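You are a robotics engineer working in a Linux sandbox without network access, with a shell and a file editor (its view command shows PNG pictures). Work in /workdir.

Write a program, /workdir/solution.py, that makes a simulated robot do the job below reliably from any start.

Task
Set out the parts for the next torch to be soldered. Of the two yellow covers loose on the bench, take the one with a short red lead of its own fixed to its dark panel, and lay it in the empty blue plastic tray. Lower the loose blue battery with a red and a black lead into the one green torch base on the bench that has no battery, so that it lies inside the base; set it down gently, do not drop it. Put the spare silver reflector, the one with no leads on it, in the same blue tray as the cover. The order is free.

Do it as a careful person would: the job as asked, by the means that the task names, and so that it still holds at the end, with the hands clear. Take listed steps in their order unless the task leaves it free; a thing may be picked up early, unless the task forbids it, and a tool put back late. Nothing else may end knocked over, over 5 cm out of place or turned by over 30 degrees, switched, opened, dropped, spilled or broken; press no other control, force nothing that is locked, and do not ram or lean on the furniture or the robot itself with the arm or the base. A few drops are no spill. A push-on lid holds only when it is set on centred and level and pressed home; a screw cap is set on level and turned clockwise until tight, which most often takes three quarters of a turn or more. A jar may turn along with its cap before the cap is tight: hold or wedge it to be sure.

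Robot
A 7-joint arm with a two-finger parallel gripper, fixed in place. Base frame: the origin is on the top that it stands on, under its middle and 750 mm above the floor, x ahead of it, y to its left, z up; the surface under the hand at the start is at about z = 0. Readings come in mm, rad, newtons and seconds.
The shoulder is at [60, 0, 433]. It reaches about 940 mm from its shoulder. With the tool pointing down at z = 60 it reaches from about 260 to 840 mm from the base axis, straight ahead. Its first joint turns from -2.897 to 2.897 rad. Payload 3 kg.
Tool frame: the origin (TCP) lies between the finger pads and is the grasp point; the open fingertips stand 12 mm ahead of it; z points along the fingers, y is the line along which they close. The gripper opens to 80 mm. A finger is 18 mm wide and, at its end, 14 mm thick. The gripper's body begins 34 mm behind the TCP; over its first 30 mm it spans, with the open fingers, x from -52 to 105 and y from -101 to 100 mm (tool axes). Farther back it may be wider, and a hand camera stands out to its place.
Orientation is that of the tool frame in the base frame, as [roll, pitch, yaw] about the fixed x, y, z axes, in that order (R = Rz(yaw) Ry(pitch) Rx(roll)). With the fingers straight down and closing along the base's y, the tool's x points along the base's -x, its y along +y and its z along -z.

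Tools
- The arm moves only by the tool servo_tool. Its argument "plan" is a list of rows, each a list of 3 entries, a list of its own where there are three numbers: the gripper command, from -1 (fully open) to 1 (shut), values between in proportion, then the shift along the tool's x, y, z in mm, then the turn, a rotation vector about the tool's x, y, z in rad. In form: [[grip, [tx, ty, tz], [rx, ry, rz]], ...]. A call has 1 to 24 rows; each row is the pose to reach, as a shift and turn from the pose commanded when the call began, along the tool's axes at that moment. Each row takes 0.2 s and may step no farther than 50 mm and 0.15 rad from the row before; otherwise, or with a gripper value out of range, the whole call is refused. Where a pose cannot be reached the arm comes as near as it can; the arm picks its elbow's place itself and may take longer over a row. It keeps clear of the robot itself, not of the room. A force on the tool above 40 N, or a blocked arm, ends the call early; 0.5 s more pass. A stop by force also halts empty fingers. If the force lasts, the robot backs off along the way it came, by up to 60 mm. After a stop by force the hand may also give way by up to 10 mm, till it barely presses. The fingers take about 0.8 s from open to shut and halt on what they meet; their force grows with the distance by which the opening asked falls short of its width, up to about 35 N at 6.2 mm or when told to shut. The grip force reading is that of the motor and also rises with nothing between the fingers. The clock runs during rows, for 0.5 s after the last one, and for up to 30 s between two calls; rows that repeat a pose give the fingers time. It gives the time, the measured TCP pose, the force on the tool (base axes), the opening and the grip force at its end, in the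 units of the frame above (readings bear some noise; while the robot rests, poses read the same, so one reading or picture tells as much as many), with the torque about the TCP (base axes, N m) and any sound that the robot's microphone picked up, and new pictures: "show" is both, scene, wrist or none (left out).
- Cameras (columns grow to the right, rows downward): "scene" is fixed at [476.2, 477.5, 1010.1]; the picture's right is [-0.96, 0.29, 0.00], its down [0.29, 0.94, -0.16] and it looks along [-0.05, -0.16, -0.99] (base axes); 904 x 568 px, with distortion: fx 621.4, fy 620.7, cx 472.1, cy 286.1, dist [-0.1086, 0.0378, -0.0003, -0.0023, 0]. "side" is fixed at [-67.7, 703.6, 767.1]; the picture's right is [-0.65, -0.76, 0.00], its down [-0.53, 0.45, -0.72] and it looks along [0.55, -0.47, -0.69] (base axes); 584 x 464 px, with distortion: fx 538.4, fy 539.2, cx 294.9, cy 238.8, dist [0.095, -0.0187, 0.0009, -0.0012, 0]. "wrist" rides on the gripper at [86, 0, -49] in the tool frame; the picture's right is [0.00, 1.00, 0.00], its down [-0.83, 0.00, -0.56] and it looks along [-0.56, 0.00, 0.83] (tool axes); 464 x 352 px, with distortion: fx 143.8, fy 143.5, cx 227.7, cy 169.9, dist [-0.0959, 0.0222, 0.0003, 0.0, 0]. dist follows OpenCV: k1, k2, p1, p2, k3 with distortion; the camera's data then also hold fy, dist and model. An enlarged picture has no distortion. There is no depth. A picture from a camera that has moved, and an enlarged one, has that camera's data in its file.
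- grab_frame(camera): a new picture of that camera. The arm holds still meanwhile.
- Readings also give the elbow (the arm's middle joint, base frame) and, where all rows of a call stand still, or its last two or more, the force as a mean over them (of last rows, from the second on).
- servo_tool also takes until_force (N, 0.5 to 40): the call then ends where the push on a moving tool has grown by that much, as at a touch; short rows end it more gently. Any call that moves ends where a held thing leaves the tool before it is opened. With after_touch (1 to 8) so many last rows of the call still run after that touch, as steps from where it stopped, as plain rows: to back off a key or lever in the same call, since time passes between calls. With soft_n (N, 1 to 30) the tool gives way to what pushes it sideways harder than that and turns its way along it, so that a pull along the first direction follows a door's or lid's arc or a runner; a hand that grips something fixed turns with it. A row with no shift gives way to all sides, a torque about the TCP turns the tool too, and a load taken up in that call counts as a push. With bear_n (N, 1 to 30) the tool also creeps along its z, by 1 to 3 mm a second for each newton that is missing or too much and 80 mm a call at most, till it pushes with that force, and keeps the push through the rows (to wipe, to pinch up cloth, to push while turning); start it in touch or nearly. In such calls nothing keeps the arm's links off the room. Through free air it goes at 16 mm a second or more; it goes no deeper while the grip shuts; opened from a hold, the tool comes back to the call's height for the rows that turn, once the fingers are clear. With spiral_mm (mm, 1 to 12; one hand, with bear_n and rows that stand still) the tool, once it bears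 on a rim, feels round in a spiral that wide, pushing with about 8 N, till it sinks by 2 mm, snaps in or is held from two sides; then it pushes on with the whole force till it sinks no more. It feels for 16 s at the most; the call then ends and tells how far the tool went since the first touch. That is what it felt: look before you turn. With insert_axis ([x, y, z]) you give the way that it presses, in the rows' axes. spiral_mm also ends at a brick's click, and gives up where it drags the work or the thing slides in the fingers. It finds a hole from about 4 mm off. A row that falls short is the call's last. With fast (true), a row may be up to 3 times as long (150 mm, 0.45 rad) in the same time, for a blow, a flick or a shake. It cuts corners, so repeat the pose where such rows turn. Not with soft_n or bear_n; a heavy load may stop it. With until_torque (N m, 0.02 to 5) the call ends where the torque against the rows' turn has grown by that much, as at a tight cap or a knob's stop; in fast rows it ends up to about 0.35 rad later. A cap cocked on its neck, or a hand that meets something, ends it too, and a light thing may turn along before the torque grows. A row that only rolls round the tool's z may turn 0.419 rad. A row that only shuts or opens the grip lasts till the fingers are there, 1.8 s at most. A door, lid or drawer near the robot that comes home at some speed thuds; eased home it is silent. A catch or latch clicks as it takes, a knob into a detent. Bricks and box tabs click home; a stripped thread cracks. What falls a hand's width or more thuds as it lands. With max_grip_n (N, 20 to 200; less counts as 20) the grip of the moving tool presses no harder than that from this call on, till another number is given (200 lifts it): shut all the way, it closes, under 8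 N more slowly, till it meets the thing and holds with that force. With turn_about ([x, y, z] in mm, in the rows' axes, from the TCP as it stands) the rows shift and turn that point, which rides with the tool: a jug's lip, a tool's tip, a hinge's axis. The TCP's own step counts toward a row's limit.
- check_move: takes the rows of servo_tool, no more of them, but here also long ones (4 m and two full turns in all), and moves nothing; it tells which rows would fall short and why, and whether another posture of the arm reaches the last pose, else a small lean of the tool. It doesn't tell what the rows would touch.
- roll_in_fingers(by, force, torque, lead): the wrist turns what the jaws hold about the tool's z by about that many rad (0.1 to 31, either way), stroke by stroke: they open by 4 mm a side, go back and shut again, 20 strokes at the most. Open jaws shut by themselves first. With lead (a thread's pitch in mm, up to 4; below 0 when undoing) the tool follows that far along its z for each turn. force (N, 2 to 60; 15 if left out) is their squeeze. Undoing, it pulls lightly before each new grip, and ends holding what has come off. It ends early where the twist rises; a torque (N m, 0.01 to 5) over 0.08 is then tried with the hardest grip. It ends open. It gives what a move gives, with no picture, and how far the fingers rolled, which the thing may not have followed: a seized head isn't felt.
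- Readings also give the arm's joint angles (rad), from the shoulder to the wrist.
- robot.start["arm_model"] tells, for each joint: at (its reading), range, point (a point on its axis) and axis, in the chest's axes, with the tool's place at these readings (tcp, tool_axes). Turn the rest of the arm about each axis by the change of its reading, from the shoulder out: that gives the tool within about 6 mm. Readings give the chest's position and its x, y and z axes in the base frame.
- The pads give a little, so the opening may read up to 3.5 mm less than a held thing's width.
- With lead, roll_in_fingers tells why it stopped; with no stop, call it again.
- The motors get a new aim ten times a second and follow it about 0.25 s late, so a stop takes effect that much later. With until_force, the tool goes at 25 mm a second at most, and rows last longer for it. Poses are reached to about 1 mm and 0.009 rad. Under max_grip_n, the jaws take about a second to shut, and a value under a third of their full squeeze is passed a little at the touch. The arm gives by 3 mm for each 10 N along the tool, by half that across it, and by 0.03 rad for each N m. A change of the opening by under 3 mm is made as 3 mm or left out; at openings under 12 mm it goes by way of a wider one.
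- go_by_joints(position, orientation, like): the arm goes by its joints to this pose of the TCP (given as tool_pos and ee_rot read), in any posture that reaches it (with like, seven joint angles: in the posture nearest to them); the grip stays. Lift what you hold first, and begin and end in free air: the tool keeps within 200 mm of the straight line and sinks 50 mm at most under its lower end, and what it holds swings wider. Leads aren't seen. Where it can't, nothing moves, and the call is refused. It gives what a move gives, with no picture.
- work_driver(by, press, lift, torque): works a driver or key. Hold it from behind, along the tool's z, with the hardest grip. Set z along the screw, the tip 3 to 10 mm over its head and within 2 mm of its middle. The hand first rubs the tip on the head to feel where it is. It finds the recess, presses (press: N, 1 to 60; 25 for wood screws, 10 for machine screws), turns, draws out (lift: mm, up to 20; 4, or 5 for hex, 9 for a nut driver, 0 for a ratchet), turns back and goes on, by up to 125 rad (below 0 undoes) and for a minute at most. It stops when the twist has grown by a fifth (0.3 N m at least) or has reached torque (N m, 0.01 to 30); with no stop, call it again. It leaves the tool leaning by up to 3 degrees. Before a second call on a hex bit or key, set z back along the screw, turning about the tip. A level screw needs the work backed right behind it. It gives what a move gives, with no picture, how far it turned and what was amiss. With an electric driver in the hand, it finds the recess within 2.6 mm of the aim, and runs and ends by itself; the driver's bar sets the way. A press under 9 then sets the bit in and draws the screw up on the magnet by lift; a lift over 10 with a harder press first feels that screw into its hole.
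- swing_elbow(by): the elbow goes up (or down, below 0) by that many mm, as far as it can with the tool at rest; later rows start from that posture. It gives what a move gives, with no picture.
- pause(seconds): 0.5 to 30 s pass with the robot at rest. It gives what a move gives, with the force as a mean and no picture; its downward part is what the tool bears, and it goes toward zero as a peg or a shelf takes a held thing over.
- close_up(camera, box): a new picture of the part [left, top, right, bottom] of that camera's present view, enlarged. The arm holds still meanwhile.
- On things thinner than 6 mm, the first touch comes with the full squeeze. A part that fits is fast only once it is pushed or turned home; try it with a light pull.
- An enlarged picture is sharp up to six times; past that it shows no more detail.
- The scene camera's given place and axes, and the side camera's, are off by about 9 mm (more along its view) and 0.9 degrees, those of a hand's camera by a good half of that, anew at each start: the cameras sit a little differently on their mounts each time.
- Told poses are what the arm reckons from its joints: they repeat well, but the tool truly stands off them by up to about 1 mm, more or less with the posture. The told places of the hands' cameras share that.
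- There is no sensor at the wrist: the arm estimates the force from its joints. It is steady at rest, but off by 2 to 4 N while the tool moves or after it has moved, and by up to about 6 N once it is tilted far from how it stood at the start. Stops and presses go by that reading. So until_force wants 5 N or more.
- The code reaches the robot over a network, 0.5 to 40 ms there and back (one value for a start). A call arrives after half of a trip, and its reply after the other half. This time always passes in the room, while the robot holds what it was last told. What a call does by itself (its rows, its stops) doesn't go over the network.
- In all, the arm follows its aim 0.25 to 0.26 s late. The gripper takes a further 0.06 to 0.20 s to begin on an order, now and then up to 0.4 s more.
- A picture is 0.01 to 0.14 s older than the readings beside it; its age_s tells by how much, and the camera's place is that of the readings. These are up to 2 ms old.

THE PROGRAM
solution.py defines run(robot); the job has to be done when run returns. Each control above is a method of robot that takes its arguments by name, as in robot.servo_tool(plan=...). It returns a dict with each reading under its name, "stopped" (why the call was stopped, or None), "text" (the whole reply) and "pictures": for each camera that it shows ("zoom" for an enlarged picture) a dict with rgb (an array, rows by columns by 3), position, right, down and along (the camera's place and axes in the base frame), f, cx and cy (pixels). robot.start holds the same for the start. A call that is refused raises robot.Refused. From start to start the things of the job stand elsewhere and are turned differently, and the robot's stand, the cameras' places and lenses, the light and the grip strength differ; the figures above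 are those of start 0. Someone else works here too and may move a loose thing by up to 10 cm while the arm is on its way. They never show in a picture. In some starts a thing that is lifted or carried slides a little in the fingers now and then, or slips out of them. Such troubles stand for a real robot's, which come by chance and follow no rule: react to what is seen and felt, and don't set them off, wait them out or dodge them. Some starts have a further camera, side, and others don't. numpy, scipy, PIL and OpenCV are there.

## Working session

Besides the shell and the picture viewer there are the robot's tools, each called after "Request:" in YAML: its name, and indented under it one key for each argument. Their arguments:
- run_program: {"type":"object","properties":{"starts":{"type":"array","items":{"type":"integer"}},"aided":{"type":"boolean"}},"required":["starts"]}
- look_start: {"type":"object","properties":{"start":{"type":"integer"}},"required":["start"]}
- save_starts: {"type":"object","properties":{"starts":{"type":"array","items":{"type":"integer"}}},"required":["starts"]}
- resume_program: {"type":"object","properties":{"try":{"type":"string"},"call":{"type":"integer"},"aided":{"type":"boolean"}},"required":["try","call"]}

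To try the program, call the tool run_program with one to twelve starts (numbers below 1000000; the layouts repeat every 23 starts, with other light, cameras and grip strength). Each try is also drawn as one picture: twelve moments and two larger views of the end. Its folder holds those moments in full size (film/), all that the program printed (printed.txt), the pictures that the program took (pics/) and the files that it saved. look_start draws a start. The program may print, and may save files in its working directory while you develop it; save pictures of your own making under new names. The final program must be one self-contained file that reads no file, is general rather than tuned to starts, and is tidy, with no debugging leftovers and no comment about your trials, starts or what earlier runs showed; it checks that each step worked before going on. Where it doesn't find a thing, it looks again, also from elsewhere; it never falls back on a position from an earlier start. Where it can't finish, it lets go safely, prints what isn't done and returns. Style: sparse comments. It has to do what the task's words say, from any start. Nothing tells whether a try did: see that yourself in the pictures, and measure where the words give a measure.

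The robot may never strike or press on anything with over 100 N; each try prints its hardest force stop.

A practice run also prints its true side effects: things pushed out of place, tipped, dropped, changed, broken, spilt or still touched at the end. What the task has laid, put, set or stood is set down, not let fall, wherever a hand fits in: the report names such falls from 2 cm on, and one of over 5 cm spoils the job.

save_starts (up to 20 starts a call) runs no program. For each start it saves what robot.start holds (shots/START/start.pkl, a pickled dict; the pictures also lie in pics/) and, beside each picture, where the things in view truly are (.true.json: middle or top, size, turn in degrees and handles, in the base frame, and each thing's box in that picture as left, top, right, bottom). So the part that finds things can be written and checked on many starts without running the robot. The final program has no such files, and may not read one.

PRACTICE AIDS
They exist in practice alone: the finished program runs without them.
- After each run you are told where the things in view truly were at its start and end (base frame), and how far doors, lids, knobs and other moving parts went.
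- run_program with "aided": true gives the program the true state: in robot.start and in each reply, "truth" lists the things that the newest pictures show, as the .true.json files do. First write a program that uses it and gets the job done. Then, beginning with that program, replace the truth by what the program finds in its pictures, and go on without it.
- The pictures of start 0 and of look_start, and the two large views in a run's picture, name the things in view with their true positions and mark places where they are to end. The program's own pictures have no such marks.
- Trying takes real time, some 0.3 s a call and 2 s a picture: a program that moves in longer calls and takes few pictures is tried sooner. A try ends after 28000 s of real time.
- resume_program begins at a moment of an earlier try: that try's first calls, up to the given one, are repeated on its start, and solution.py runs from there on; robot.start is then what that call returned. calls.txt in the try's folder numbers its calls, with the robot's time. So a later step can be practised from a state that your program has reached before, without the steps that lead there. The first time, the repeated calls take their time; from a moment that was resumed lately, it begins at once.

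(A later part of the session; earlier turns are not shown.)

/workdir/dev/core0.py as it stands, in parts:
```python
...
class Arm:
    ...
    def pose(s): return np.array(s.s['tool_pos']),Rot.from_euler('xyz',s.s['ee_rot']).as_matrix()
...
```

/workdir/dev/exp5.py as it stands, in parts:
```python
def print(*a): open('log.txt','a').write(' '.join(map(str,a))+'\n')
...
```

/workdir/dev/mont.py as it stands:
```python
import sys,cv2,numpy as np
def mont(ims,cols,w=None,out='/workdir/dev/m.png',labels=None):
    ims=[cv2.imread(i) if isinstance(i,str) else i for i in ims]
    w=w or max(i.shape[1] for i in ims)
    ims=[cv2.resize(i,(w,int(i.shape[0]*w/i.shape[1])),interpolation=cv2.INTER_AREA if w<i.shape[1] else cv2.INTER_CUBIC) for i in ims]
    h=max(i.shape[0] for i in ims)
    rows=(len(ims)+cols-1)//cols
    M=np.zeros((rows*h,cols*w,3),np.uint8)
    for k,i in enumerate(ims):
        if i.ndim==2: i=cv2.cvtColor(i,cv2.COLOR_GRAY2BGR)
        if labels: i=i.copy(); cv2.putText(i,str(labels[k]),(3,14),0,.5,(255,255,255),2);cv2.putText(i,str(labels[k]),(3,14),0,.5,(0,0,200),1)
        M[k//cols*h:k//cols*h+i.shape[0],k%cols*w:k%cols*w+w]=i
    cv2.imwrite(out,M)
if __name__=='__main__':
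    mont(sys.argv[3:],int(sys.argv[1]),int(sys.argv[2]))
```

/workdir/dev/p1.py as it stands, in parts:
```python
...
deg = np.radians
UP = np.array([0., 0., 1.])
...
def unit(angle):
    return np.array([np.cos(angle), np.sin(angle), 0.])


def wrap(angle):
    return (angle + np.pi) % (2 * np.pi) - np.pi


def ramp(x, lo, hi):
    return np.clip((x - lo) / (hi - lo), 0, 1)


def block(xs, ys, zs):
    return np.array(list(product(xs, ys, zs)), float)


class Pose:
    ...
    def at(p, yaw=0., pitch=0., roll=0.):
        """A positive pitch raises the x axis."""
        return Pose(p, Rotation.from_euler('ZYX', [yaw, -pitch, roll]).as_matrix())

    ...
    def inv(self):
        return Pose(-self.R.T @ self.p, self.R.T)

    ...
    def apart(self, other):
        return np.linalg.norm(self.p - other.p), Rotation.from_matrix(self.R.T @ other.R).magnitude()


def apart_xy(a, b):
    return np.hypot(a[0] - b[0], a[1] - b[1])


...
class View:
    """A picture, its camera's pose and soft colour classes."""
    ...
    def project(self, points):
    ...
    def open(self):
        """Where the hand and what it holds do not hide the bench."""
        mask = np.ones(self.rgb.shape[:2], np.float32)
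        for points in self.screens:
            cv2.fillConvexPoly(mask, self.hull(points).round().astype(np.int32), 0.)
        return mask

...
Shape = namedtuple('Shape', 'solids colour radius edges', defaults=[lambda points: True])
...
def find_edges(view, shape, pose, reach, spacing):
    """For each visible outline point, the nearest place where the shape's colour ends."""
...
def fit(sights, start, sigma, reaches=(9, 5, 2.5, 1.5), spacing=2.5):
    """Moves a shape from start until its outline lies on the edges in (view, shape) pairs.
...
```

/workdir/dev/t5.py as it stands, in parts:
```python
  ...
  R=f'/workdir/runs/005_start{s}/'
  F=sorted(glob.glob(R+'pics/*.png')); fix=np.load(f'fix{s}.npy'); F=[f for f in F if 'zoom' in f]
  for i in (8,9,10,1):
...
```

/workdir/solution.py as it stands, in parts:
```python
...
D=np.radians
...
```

View /workdir/dev/m.png

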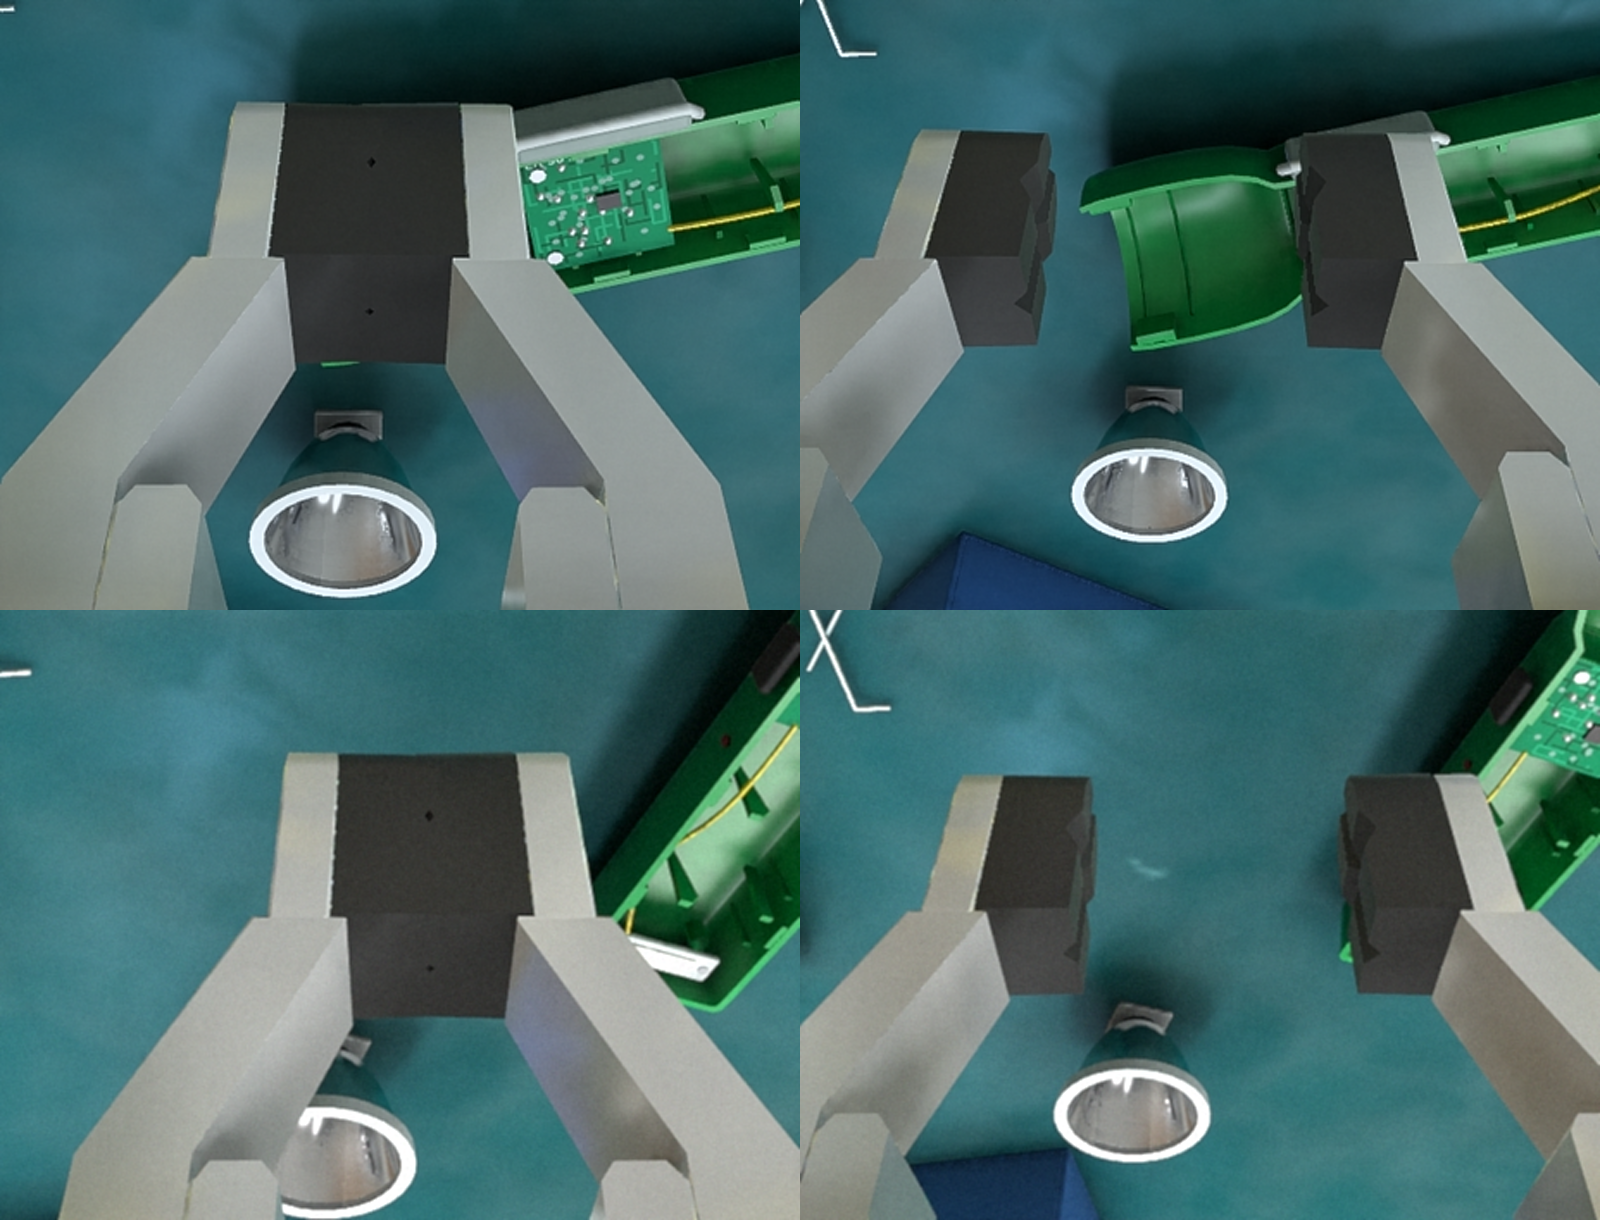

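```bash
cd /workdir/dev; grep -n grip ../runs/005_start3/log.txt ../runs/005_start7/log.txt ../runs/005_start3/printed.txt 2>/dev/null| head; cat > t9.py <<'E'
from p1 import *
import json
from mont import mont
def load(f):
    c=json.load(open(f.replace('.png','.json'))); c['rgb']=cv2.imread(f)[...,::-1].copy(); return c
al=np.array([-0.5625,0,0.8268]); al/=np.linalg.norm(al); rt=np.array([0,1.,0])
MOUNT=Pose([85.9,0,-48.9],np.array([rt,np.cross(al,rt),al]).T)
def pads(w,P=(8.3,7.1,10.3,-5.6,8.75,-8.75)):
    out=[]
    for s in(-1,1):
        out.append(np.vstack([block([P[4]],s*(w/2+np.array([0,P[0]])),[P[3],P[2]-.6]),block([8],s*(w/2+np.array([0,P[0]])),[P[2]])]))
        out.append(np.vstack([block([P[5],P[4]],s*(w/2+np.array([0,P[1]])),[P[3]]),block([P[5],8],[s*w/2],[P[2]])]))
    return out
def padshape(w):
    return Shape([MOUNT.inv(s) for s in pads(w)],'dark',0,lambda p:np.abs(MOUNT(p)[:,1])>w/2+1.5)
def draw(v,shape,pose,im=None,k=1,reach=1.5):
    im=cv2.resize(v.rgb[...,::-1],None,fx=k,fy=k,interpolation=cv2.INTER_CUBIC) if im is None else im
    e=find_edges(v,shape,pose,reach,1.)
    if e is None: return im
    for p,t,tr in zip(v.project(pose(e[0])),e[2],e[3]):
        cv2.circle(im,tuple(((p+.5)*k*16-8).astype(int)),20,(0,0,255),-1,cv2.LINE_AA,4)
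        if tr>.3: cv2.circle(im,tuple(((t+.5)*k*16-8).astype(int)),20,(0,255,255),-1,cv2.LINE_AA,4)
    return im
if __name__=='__main__':
  np.set_printoptions(precision=2,suppress=True)
  ims=[]
  for s in(3,7):
    fix=np.load(f'fix{s}.npy')
    BA=Pose(fix[:3],Rotation.from_rotvec(fix[3:]).as_matrix().T)
    S=[(View(load(f'../runs/005_start{s}/pics/{n}_zoom.png'),Pose()),padshape(w)) for n,w in(('016',0),('018',30.2))]
    F,share=fit(S,Pose(),[4,4,4,.005,.005,.005],spacing=1)
    C=F.inv
    print(s,share,'pads',C.p,np.degrees(Rotation.from_matrix(C.R).as_rotvec()),'BA',BA.p,np.degrees(Rotation.from_matrix(BA.R).as_rotvec()))
    for z in(0,50,100): q=MOUNT.inv([0,0,z]); print('   diff at z',z,MOUNT.R@(C(q)-BA(q)))
    for v,sh in S: ims.append(draw(v,sh,F,k=2))
  mont(ims,2,800)
E
python3 t9.py
```

```text
../runs/005_start3/log.txt:7:grip 0.0 34.4 [1.5, -1.5, -2.1]
../runs/005_start3/log.txt:8:grip 30.1 0.1 [1.4, -1.5, -1.9]
../runs/005_start3/log.txt:9:grip 80.0 0.0 [1.4, -1.6, -1.9]
../runs/005_start7/log.txt:7:grip 0.0 28.8 [0.3, 2.0, 2.9]
../runs/005_start7/log.txt:8:grip 30.0 0.1 [0.3, 2.0, 2.8]
../runs/005_start7/log.txt:9:grip 80.1 0.0 [0.3, 2.1, 2.7]
3 0.967741935483871 pads [2.66 2.98 0.59] [-0.18  0.05  0.07] BA [ 2.58  1.81 -2.46] [-0.2   0.19 -0.32]
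   diff at z 0 [-2.67 -0.43  1.89]
   diff at z 50 [-2.65 -0.34  1.89]
   diff at z 100 [-2.62 -0.24  1.89]
7 0.9576719576719577 pads [-2.31 -0.61  1.35] [-0.12 -0.    0.08] BA [-1.99 -1.62 -0.15] [-0.2   0.03  0.08]
   diff at z 0 [-1.61 -0.36  0.78]
   diff at z 50 [-1.55 -0.38  0.78]
   diff at z 100 [-1.49 -0.41  0.78]
```

View /workdir/dev/m.png

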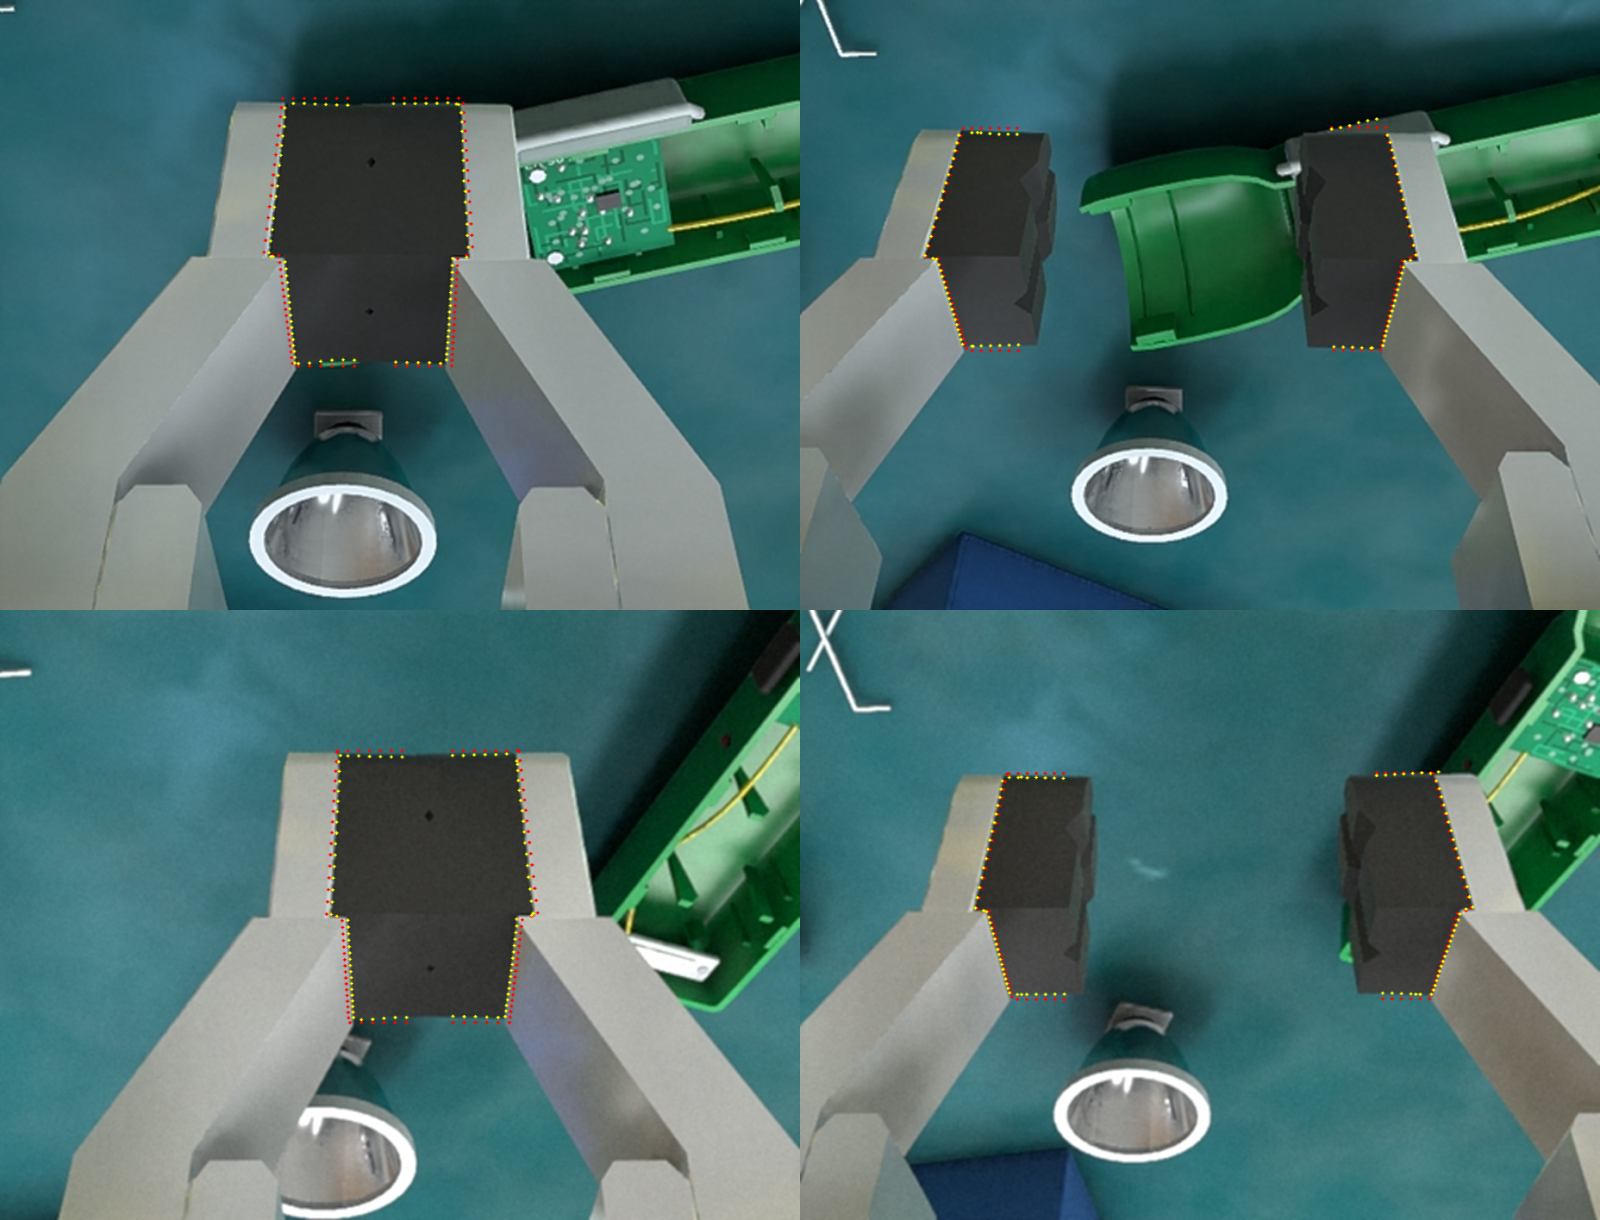

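```bash
cd /workdir; cat runs/008_start17/log.txt; cat dev/exp2.py | head -40; python3 - <<'E'
import pickle
d=pickle.load(open('shots/0/start.pkl','rb'))
print(d.keys()); print(d['arm_model']); print({k:v for k,v in d['pictures']['wrist'].items() if k!='rgb'})
E
grep -rn "short" runs/003_start0/printed.txt | head -5; head -c 1500 runs/003_start0/printed.txt
```

```text
move err [ 0.1 -0.3  0.3] 0.0039 q [0.796, 0.866, -0.188, 1.934, 0.335, 0.311, -1.192] F [1.0, -0.2, -1.1]
move err [-0.  -0.1  0.1] 0.0035 q [0.805, 0.867, -0.197, 1.93, 0.33, 0.319, -1.183] F [1.6, -0.1, -1.7]
move err [-0.1 -0.1 -0.1] 0.0035 q [0.799, 0.887, -0.192, 1.918, 0.332, 0.311, -1.183] F [2.6, -0.4, -0.8]
0 [0.1 0.1 8.5] [2.1, -0.4, -1.2] [0.09, 0.15, 0.03] 63.7 None 
1 [0.2 0.2 7.9] [1.5, -0.2, 1.1] [0.11, 0.05, 0.05] 63.7 None [([568.0, 323.0, 21.0], -1.0, 12), ([602.0, 327.0, 11.0], -1.0, 4)]
2 [0.3 0.3 7.7] [1.1, -0.4, 2.3] [0.14, 0.08, 0.06] 63.7 None 
3 [0.2 0.5 7.2] [0.5, -0.3, 3.4] [0.11, 0.02, 0.06] 63.7 None [([568.0, 324.0, 21.0], -1.0, 12), ([602.0, 327.0, 11.0], -1.0, 4)]
4 [-0.1  0.5  4.1] [0.1, 0.6, -0.8] [0.04, -0.01, 0.04] 63.7 None 
5 [0.1 0.5 3.7] [1.2, 0.4, 0.8] [0.02, 0.03, 0.0] 63.7 None [([568.0, 324.0, 17.0], -1.0, 12), ([602.0, 327.0, 11.0], -1.0, 4)]
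6 [-0.   0.3  0.9] [-0.1, 0.1, -1.4] [0.08, -0.07, 0.01] 63.7 None 
7 [0.1 0.5 0.7] [-0.4, 0.1, 1.0] [0.09, -0.09, 0.01] 63.7 None [([568.0, 324.0, 14.0], -1.0, 12), ([603.0, 327.0, 11.0], -1.0, 4)]
8 [0.1 0.5 0.7] [-0.8, -0.3, 2.1] [0.08, -0.08, 0.04] 63.7 None 
9 [0.2 0.6 0.6] [-2.8, -1.5, 6.8] [0.03, -0.01, 0.02] 63.7 None [([568.0, 324.0, 14.0], -1.0, 12), ([603.0, 327.0, 11.0], -1.0, 4)]
10 [0.2 0.6 0.6] [-3.6, -2.1, 9.1] [0.0, 0.04, 0.01] 63.7 None 
11 [0.2 0.6 0.6] [-4.6, -2.8, 11.5] [0.02, 0.05, 0.03] 63.7 None [([568.0, 324.0, 14.0], -1.0, 12), ([603.0, 327.0, 11.0], -1.0, 4)]
grip 68.6 0.1 [1.3, 0.5, -0.3]
[([566.0, 323.0, 14.0], -1.0, 10), ([600.0, 326.0, 11.0], -1.0, 4)]
move err [ 0.7 -0.8 -5.8] 0.0064 q [0.815, 0.773, -0.215, 1.979, 0.316, 0.36, -1.189] F [1.6, -0.7, 0.0]
[([565.0, 323.0, 14.0], -1.0, 10), ([599.0, 326.0, 11.0], -1.0, 4)]
def run(robot):
    A=Arm(robot); T={t['name']:t for t in robot.start['truth']}
    b=np.array(T['empty torch base']['centre']); by=D(T['empty torch base']['yaw'])
    c=np.array([580,380,0.]); az=np.arctan2(c[1],c[0]-60)
    for rel,tilt in ((180,0),(100,15),(270,20),(360,34),(360,0)):
        A.look(c,az+D(rel),D(tilt),260); A.zoom('wrist',c,130)
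    for cam in ('scene','side'): A.zoom(cam,A.pose()[0]+[0,0,50],130)
    for rel,tilt,d in ((360,34,200),(360,0,190),(270,0,190),(270,34,200),(180,0,190),(100,0,190)):
        A.look(b,az+D(rel),D(tilt),d); A.zoom('wrist',b,70)
        for s in (-50,50): A.zoom('wrist',b+s*unit(by),42)
        if rel in (270,180) and tilt==0: A.zoom('side',A.pose()[0]+[0,0,50],130)
    A.move([500,300,200],orient(az,D(40)))
    for tilt in (20,30,35,41,45,50):
        R=orient(az,D(tilt))
        r=robot.check_move(plan=A.rows([(np.array([60,0,16])+x*unit(az),R) for x in (760,800,815,825,830,835,840,845,850)]))
        print(tilt,r)
dict_keys(['stopped', 'text', 't', 'tool_pos', 'ee_rot', 'ft_force', 'ft_torque', 'width', 'finger_force', 'joint angles', 'elbow', 'chest position', 'chest axes', 'pictures', 'arm_model'])
{'at': [0.43371, 0.02164, 0.00698, 2.34415, 0.00087, 0.77545, 0.43895], 'range': [[-2.86234, 2.86234], [-1.72788, 1.72788], [-2.86234, 2.86234], [0.10472, 3.03687], [-2.86234, 2.86234], [-0.57596, 3.12414], [-3.64774, 2.07694]], 'point': [[60.0, 0.0, 0.0], [60.0, 0.0, 0.0], [66.2, 2.9, 316.0], [140.8, 38.1, 314.2], [437.3, 177.9, 97.8], [437.3, 177.9, 97.8], [516.9, 215.5, -9.2]], 'axis': [[0.0, 0.0, 1.0], [-0.4203, 0.9074, 0.0], [0.0197, 0.0091, 0.9998], [-0.4266, 0.9044, 0.0002], [0.6333, 0.2988, -0.7139], [-0.4261, 0.9047, 0.0007], [-0.0001, 0.0007, -1.0]], 'slides': [False, False, False, False, False, False, False], 'tcp': [516.9, 215.6, -109.2], 'tool_axes': [[-1.0, -0.0012, 0.0001], [-0.0012, 1.0, 0.0007], [-0.0001, 0.0007, -1.0]]}
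{'position': array([430.6, 215.3, 372.7]), 'right': array([-1.0e-04,  1.0e+00,  2.2e-03]), 'down': array([ 0.8273, -0.0011,  0.5618]), 'along': array([ 0.5618,  0.0019, -0.8273]), 'f': 143.8, 'cx': 227.7, 'cy': 169.9, 'fy': 143.5, 'dist': array([-0.0959,  0.0222,  0.0003,  0.    ,  0.    ]), 'model': 'radial', 'age_s': 0.113}
['cover with a red lead', 'finished goods tray', 'wired battery', 'empty torch base', 'spare reflector', 'battery clip', 'torch base with white tape', 'led strip', 'led strip', 'yellow torch cover', 'led strip', 'solder wire', 'solder wire', 'reflector', 'reflector lead', 'led strip']
t: 1.9
tool_pos: [450.1, -0.5, 319.4]
ee_rot: [3.14, 0.0, -3.14]
ft_force: [0.3, -0.9, 0.0]
ft_torque: [0.14, 0.09, 0.0]
width: 80.0
finger_force: 0.1
joint angles: [0.204, -0.305, -0.216, 2.716, -0.094, 0.726, 0.066]
elbow: [46.0, -21.0, 758.9]
joints allow a turn about the tool's z of: [2.094, -4.363]
chest position: [0.2, -0.1, 433.0]
chest axes: [[1.0, -0.0001, 0.0], [0.0001, 1.0, 0.0], [0.0, 0.0, 1.0]]
taken
5.82 times; it has an f, cx and cy of its own {'position': array([ 476.2,  477.5, 1010.1]), 'right': array([-0.9561,  0.2931,  0.    ]), 'down': array([ 0.2891,  0.9431, -0.1645]), 'along': array([-0.0482, -0.1572, -0.9864]), 'f': 3619.2, 'cx': 1026.9, 'cy': -731.9, 'age_s': 0.093, 'rgb': (571, 904, 3)}
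5.83 times; it has an f, cx and cy of its own {'position': array([ 476.2,  477.5, 1010.1]), 'right': array([-0.9561,  0.2931,  0.    ]), 'down': array([ 0.2891,  0.9431, -0.1645]), 'along': array([-0.0482, -0.1572, -0.9864]), 'f': 3621.7, 'cx': 1600.2, 'cy': -112.5, 'age_s': 0.109, 'rgb': (571, 904, 3)}
5.80 times; it has an f, cx and cy of its own {'position': array([ 476.2,  477.5, 1010.1]), 'right': array([-0.9561,  0.2931,  0.    ]), 'down': array([ 0.2891,  0.9431, -0.1645]), 'along
```

```bash
cd /workdir/dev; cat > p2.py <<'E'


# ---------------------------------------------------------------- arm

class Setback(Exception):
    """A step did not go as planned."""


SHOULDER = np.array([60., 0., 433.])
WRIST_REACH = 711.


def tool_pose(p, heading, tilt=0., lean=0.):
    """Fingers down; tilt swings them towards the heading, which is the camera's side."""
    return Pose.at(p, heading, tilt, np.pi + lean)


def bearing(p):
    return np.arctan2(p[1], p[0] - SHOULDER[0])


def polar(pose):
    """Bearing, radius, height, heading against the bearing, tilt and lean."""
    heading = (pose.yaw - bearing(pose.p) - deg(45)) % (2 * np.pi) + deg(45)
    lean = np.arctan2(-pose.R[2, 1], -pose.R[2, 2])
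    return np.array([bearing(pose.p), apart_xy(pose.p, SHOULDER), pose.p[2], heading, pose.pitch, lean])


def from_polar(c):
    return tool_pose([SHOULDER[0], 0, c[2]] + c[1] * unit(c[0]), c[0] + c[3], c[4], c[5])


def route(start, goal, step=40., turn=.13):
    """Poses on a way round the arm's first axis, so that the wrist never winds past its stops."""
    a, b = polar(start), polar(goal)
    d = b - a
    length = np.linalg.norm(d[:3] * [max(a[1], b[1]), 1, 1])
    n = int(max(length / step, np.linalg.norm([d[0] + d[3], d[4], d[5]]) / turn)) + 1
    return [from_polar(a + d * k / n) for k in range(1, n + 1)]


def strain(pose):
    """How awkward a tool pose is for the arm; infinite if it is out of reach."""
    angle, radius, _, heading = polar(pose)[:4]
    z = pose.R[:, 2]
    back = pose.p - 207 * z - SHOULDER
    stretch = np.hypot(np.linalg.norm(np.cross(back, z)) - 88, back @ z)
    if stretch > WRIST_REACH or radius < 215 or not deg(66) < heading < deg(384):
        return np.inf
    outward = z @ unit(angle) - .08 - .55 * ramp(radius, 520, 760)
    return (3 * ramp(stretch, WRIST_REACH - 14, WRIST_REACH) + 40 * max(outward, 0)
            + 2 * ramp(abs(heading - deg(225)), deg(120), deg(160)))


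class Arm:
    def __init__(self, robot):
        self.robot, self.state = robot, robot.start
        self.grip = 1 - self.width / 40
        self.posture = np.array(robot.start['joint angles'], float)

    @property
    def pose(self):
        return Pose(self.state['tool_pos'], Rotation.from_euler('xyz', self.state['ee_rot']).as_matrix())

    @property
    def width(self):
        return float(self.state['width'])

    @property
    def push(self):
        return float(self.state['ft_force'][2])

    def rows(self, poses):
        here = self.pose.inv
        return [[self.grip, step.p.tolist(), Rotation.from_matrix(step.R).as_rotvec().tolist()]
                for step in (here @ pose for pose in poses)]

    def follow(self, poses, **options):
        """True if all poses were passed without a stop."""
        for k in range(0, len(poses), 24):
            self.state = self.robot.servo_tool(plan=self.rows(poses[k:k + 24]), **options)
            if self.state['stopped']:
                return False
        return True

    def go(self, *goals):
        poses = [self.pose]
        for goal in goals:
            poses += route(poses[-1], goal)
        if not self.follow(poses[1:] + poses[-1:]):
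            raise Setback('a move was stopped: ' + self.state['stopped'])
        distance, turn = self.pose.apart(goals[-1])
        if distance > 6 or turn > .06:
            raise Setback('a move fell short')
E
cat > d1.py <<'E'
import pickle
def run(robot):
    A=Arm(robot); T={}; D={}
    def upd(r):
        for t in r.get('truth',[]):
            if 'yaw' in t: T[t['name']]=t
    upd(robot.start)
    def grab(tag,cam='wrist'):
        r=robot.grab_frame(camera=cam); upd(r); D[tag]=dict(pic=r['pictures'][cam],tool=(A.pose.p,A.pose.R),w=A.width,T=dict(T))
    w0=View(robot.start['pictures']['wrist']); mount=A.pose.inv@w0.camera
    def zoom(tag,pts,cam='wrist'):
        v=View(robot.start['pictures'][cam],A.pose@mount if cam=='wrist' else None)
        q=v.project(pts); lo,hi=q.min(0),q.max(0); c=(lo+hi)/2; h=max(((hi-lo)/v.size).max(),1/6)*v.size/2
        b=np.r_[np.maximum(c-h,0),np.minimum(c+h,v.size)]
        r=robot.close_up(camera=cam,box=[int(round(x)) for x in b]); upd(r)
        D[tag]=dict(pic=r['pictures']['zoom'],tool=(A.pose.p,A.pose.R),w=A.width,T=dict(T))
    def grip(w):
        A.grip=1-w/40; A.follow([A.pose]*2)
    sc=View(robot.start['pictures']['scene']); a=sc.camera.R[:,2]; c=sc.camera.p-a*sc.camera.p[2]/a[2]
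    az=bearing(c); D['mount']=(mount.p,mount.R)
    A.go(from_polar([az-deg(65),350,320,np.pi,0,0])); grab('scene','scene'); grab('side','side') if 'side' in robot.start['pictures'] else 0
    NM={'cover':'cover with a red lead','base':'empty torch base','tray':'finished goods tray','battery':'wired battery','reflector':'spare reflector','cover2':'yellow torch cover','base2':'torch base with white tape'}
    c=np.mean([T[NM[n]]['centre'] for n in ('base','battery','cover','reflector')],0)*[1,1,0]; az=bearing(c); D['c']=c
    for k,(rel,tilt,d) in enumerate(((110,20,300),(180,0,220),(180,10,320),(270,20,200),(345,10,290),(345,10,190))):
        R=tool_pose([0,0,0],az+deg(rel),deg(tilt)); cam=R@mount
        A.go(R+(c-d*cam.R[:,2]-cam.p)); zoom('ba%d'%k,c+block([-130,130],[-130,130],[0]))
        if k==1:
            for w in (80,16):
                grip(w); zoom('pad%d'%w,A.pose(block([-12,12],[-w/2-16,w/2+16],[-10,16])))
            grip(80)
    for n in ('cover','battery','cover2','base2','base','reflector','tray'):
        t=T[NM[n]]; p=np.array(t['centre'])*[1,1,0]; yaw=deg(t['yaw'])
        h={'cover':yaw,'battery':yaw,'cover2':yaw,'base2':bearing(p)-np.pi/2,'base':min((yaw+s for s in(-np.pi/2,np.pi/2)),key=lambda y:abs(wrap(y-bearing(p)-deg(225)))),'reflector':bearing(p)+deg(225),'tray':bearing(p)+np.pi}[n]
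        R=tool_pose([0,0,0],h,deg(15)); G=R+(p+230*UP-R(mount.p))
        while not np.isfinite(strain(G)) and apart_xy(G.p,SHOULDER)>600: G=G+(-15*unit(bearing(p)))
        try: A.go(G)
        except Setback as e: print(n,e)
        grab(n+'_wide'); r={'battery':65,'reflector':55,'tray':130}.get(n,100)
        zoom(n+'_zoom',p+10*UP+np.array([r*unit(a) for a in np.arange(12)*np.pi/6]))
    if 'side' in robot.start['pictures']:
        sd=View(robot.start['pictures']['side']); P=np.r_[c[:2]*.8,260]; d=P-sd.camera.p; h=np.arctan2(d[1],d[0])+np.pi/2
        h=min((h,h+np.pi),key=lambda y:abs(wrap(y-bearing(P)-deg(225))))
        A.go(tool_pose(P,h)); zoom('hand',A.pose(block([-70,110],[-100,100],[-120,20])),'side')
    pickle.dump(D,open('d.pkl','wb'))
E
cat p1.py p2.py d1.py > ../solution.py
```

```text
(no output)
```

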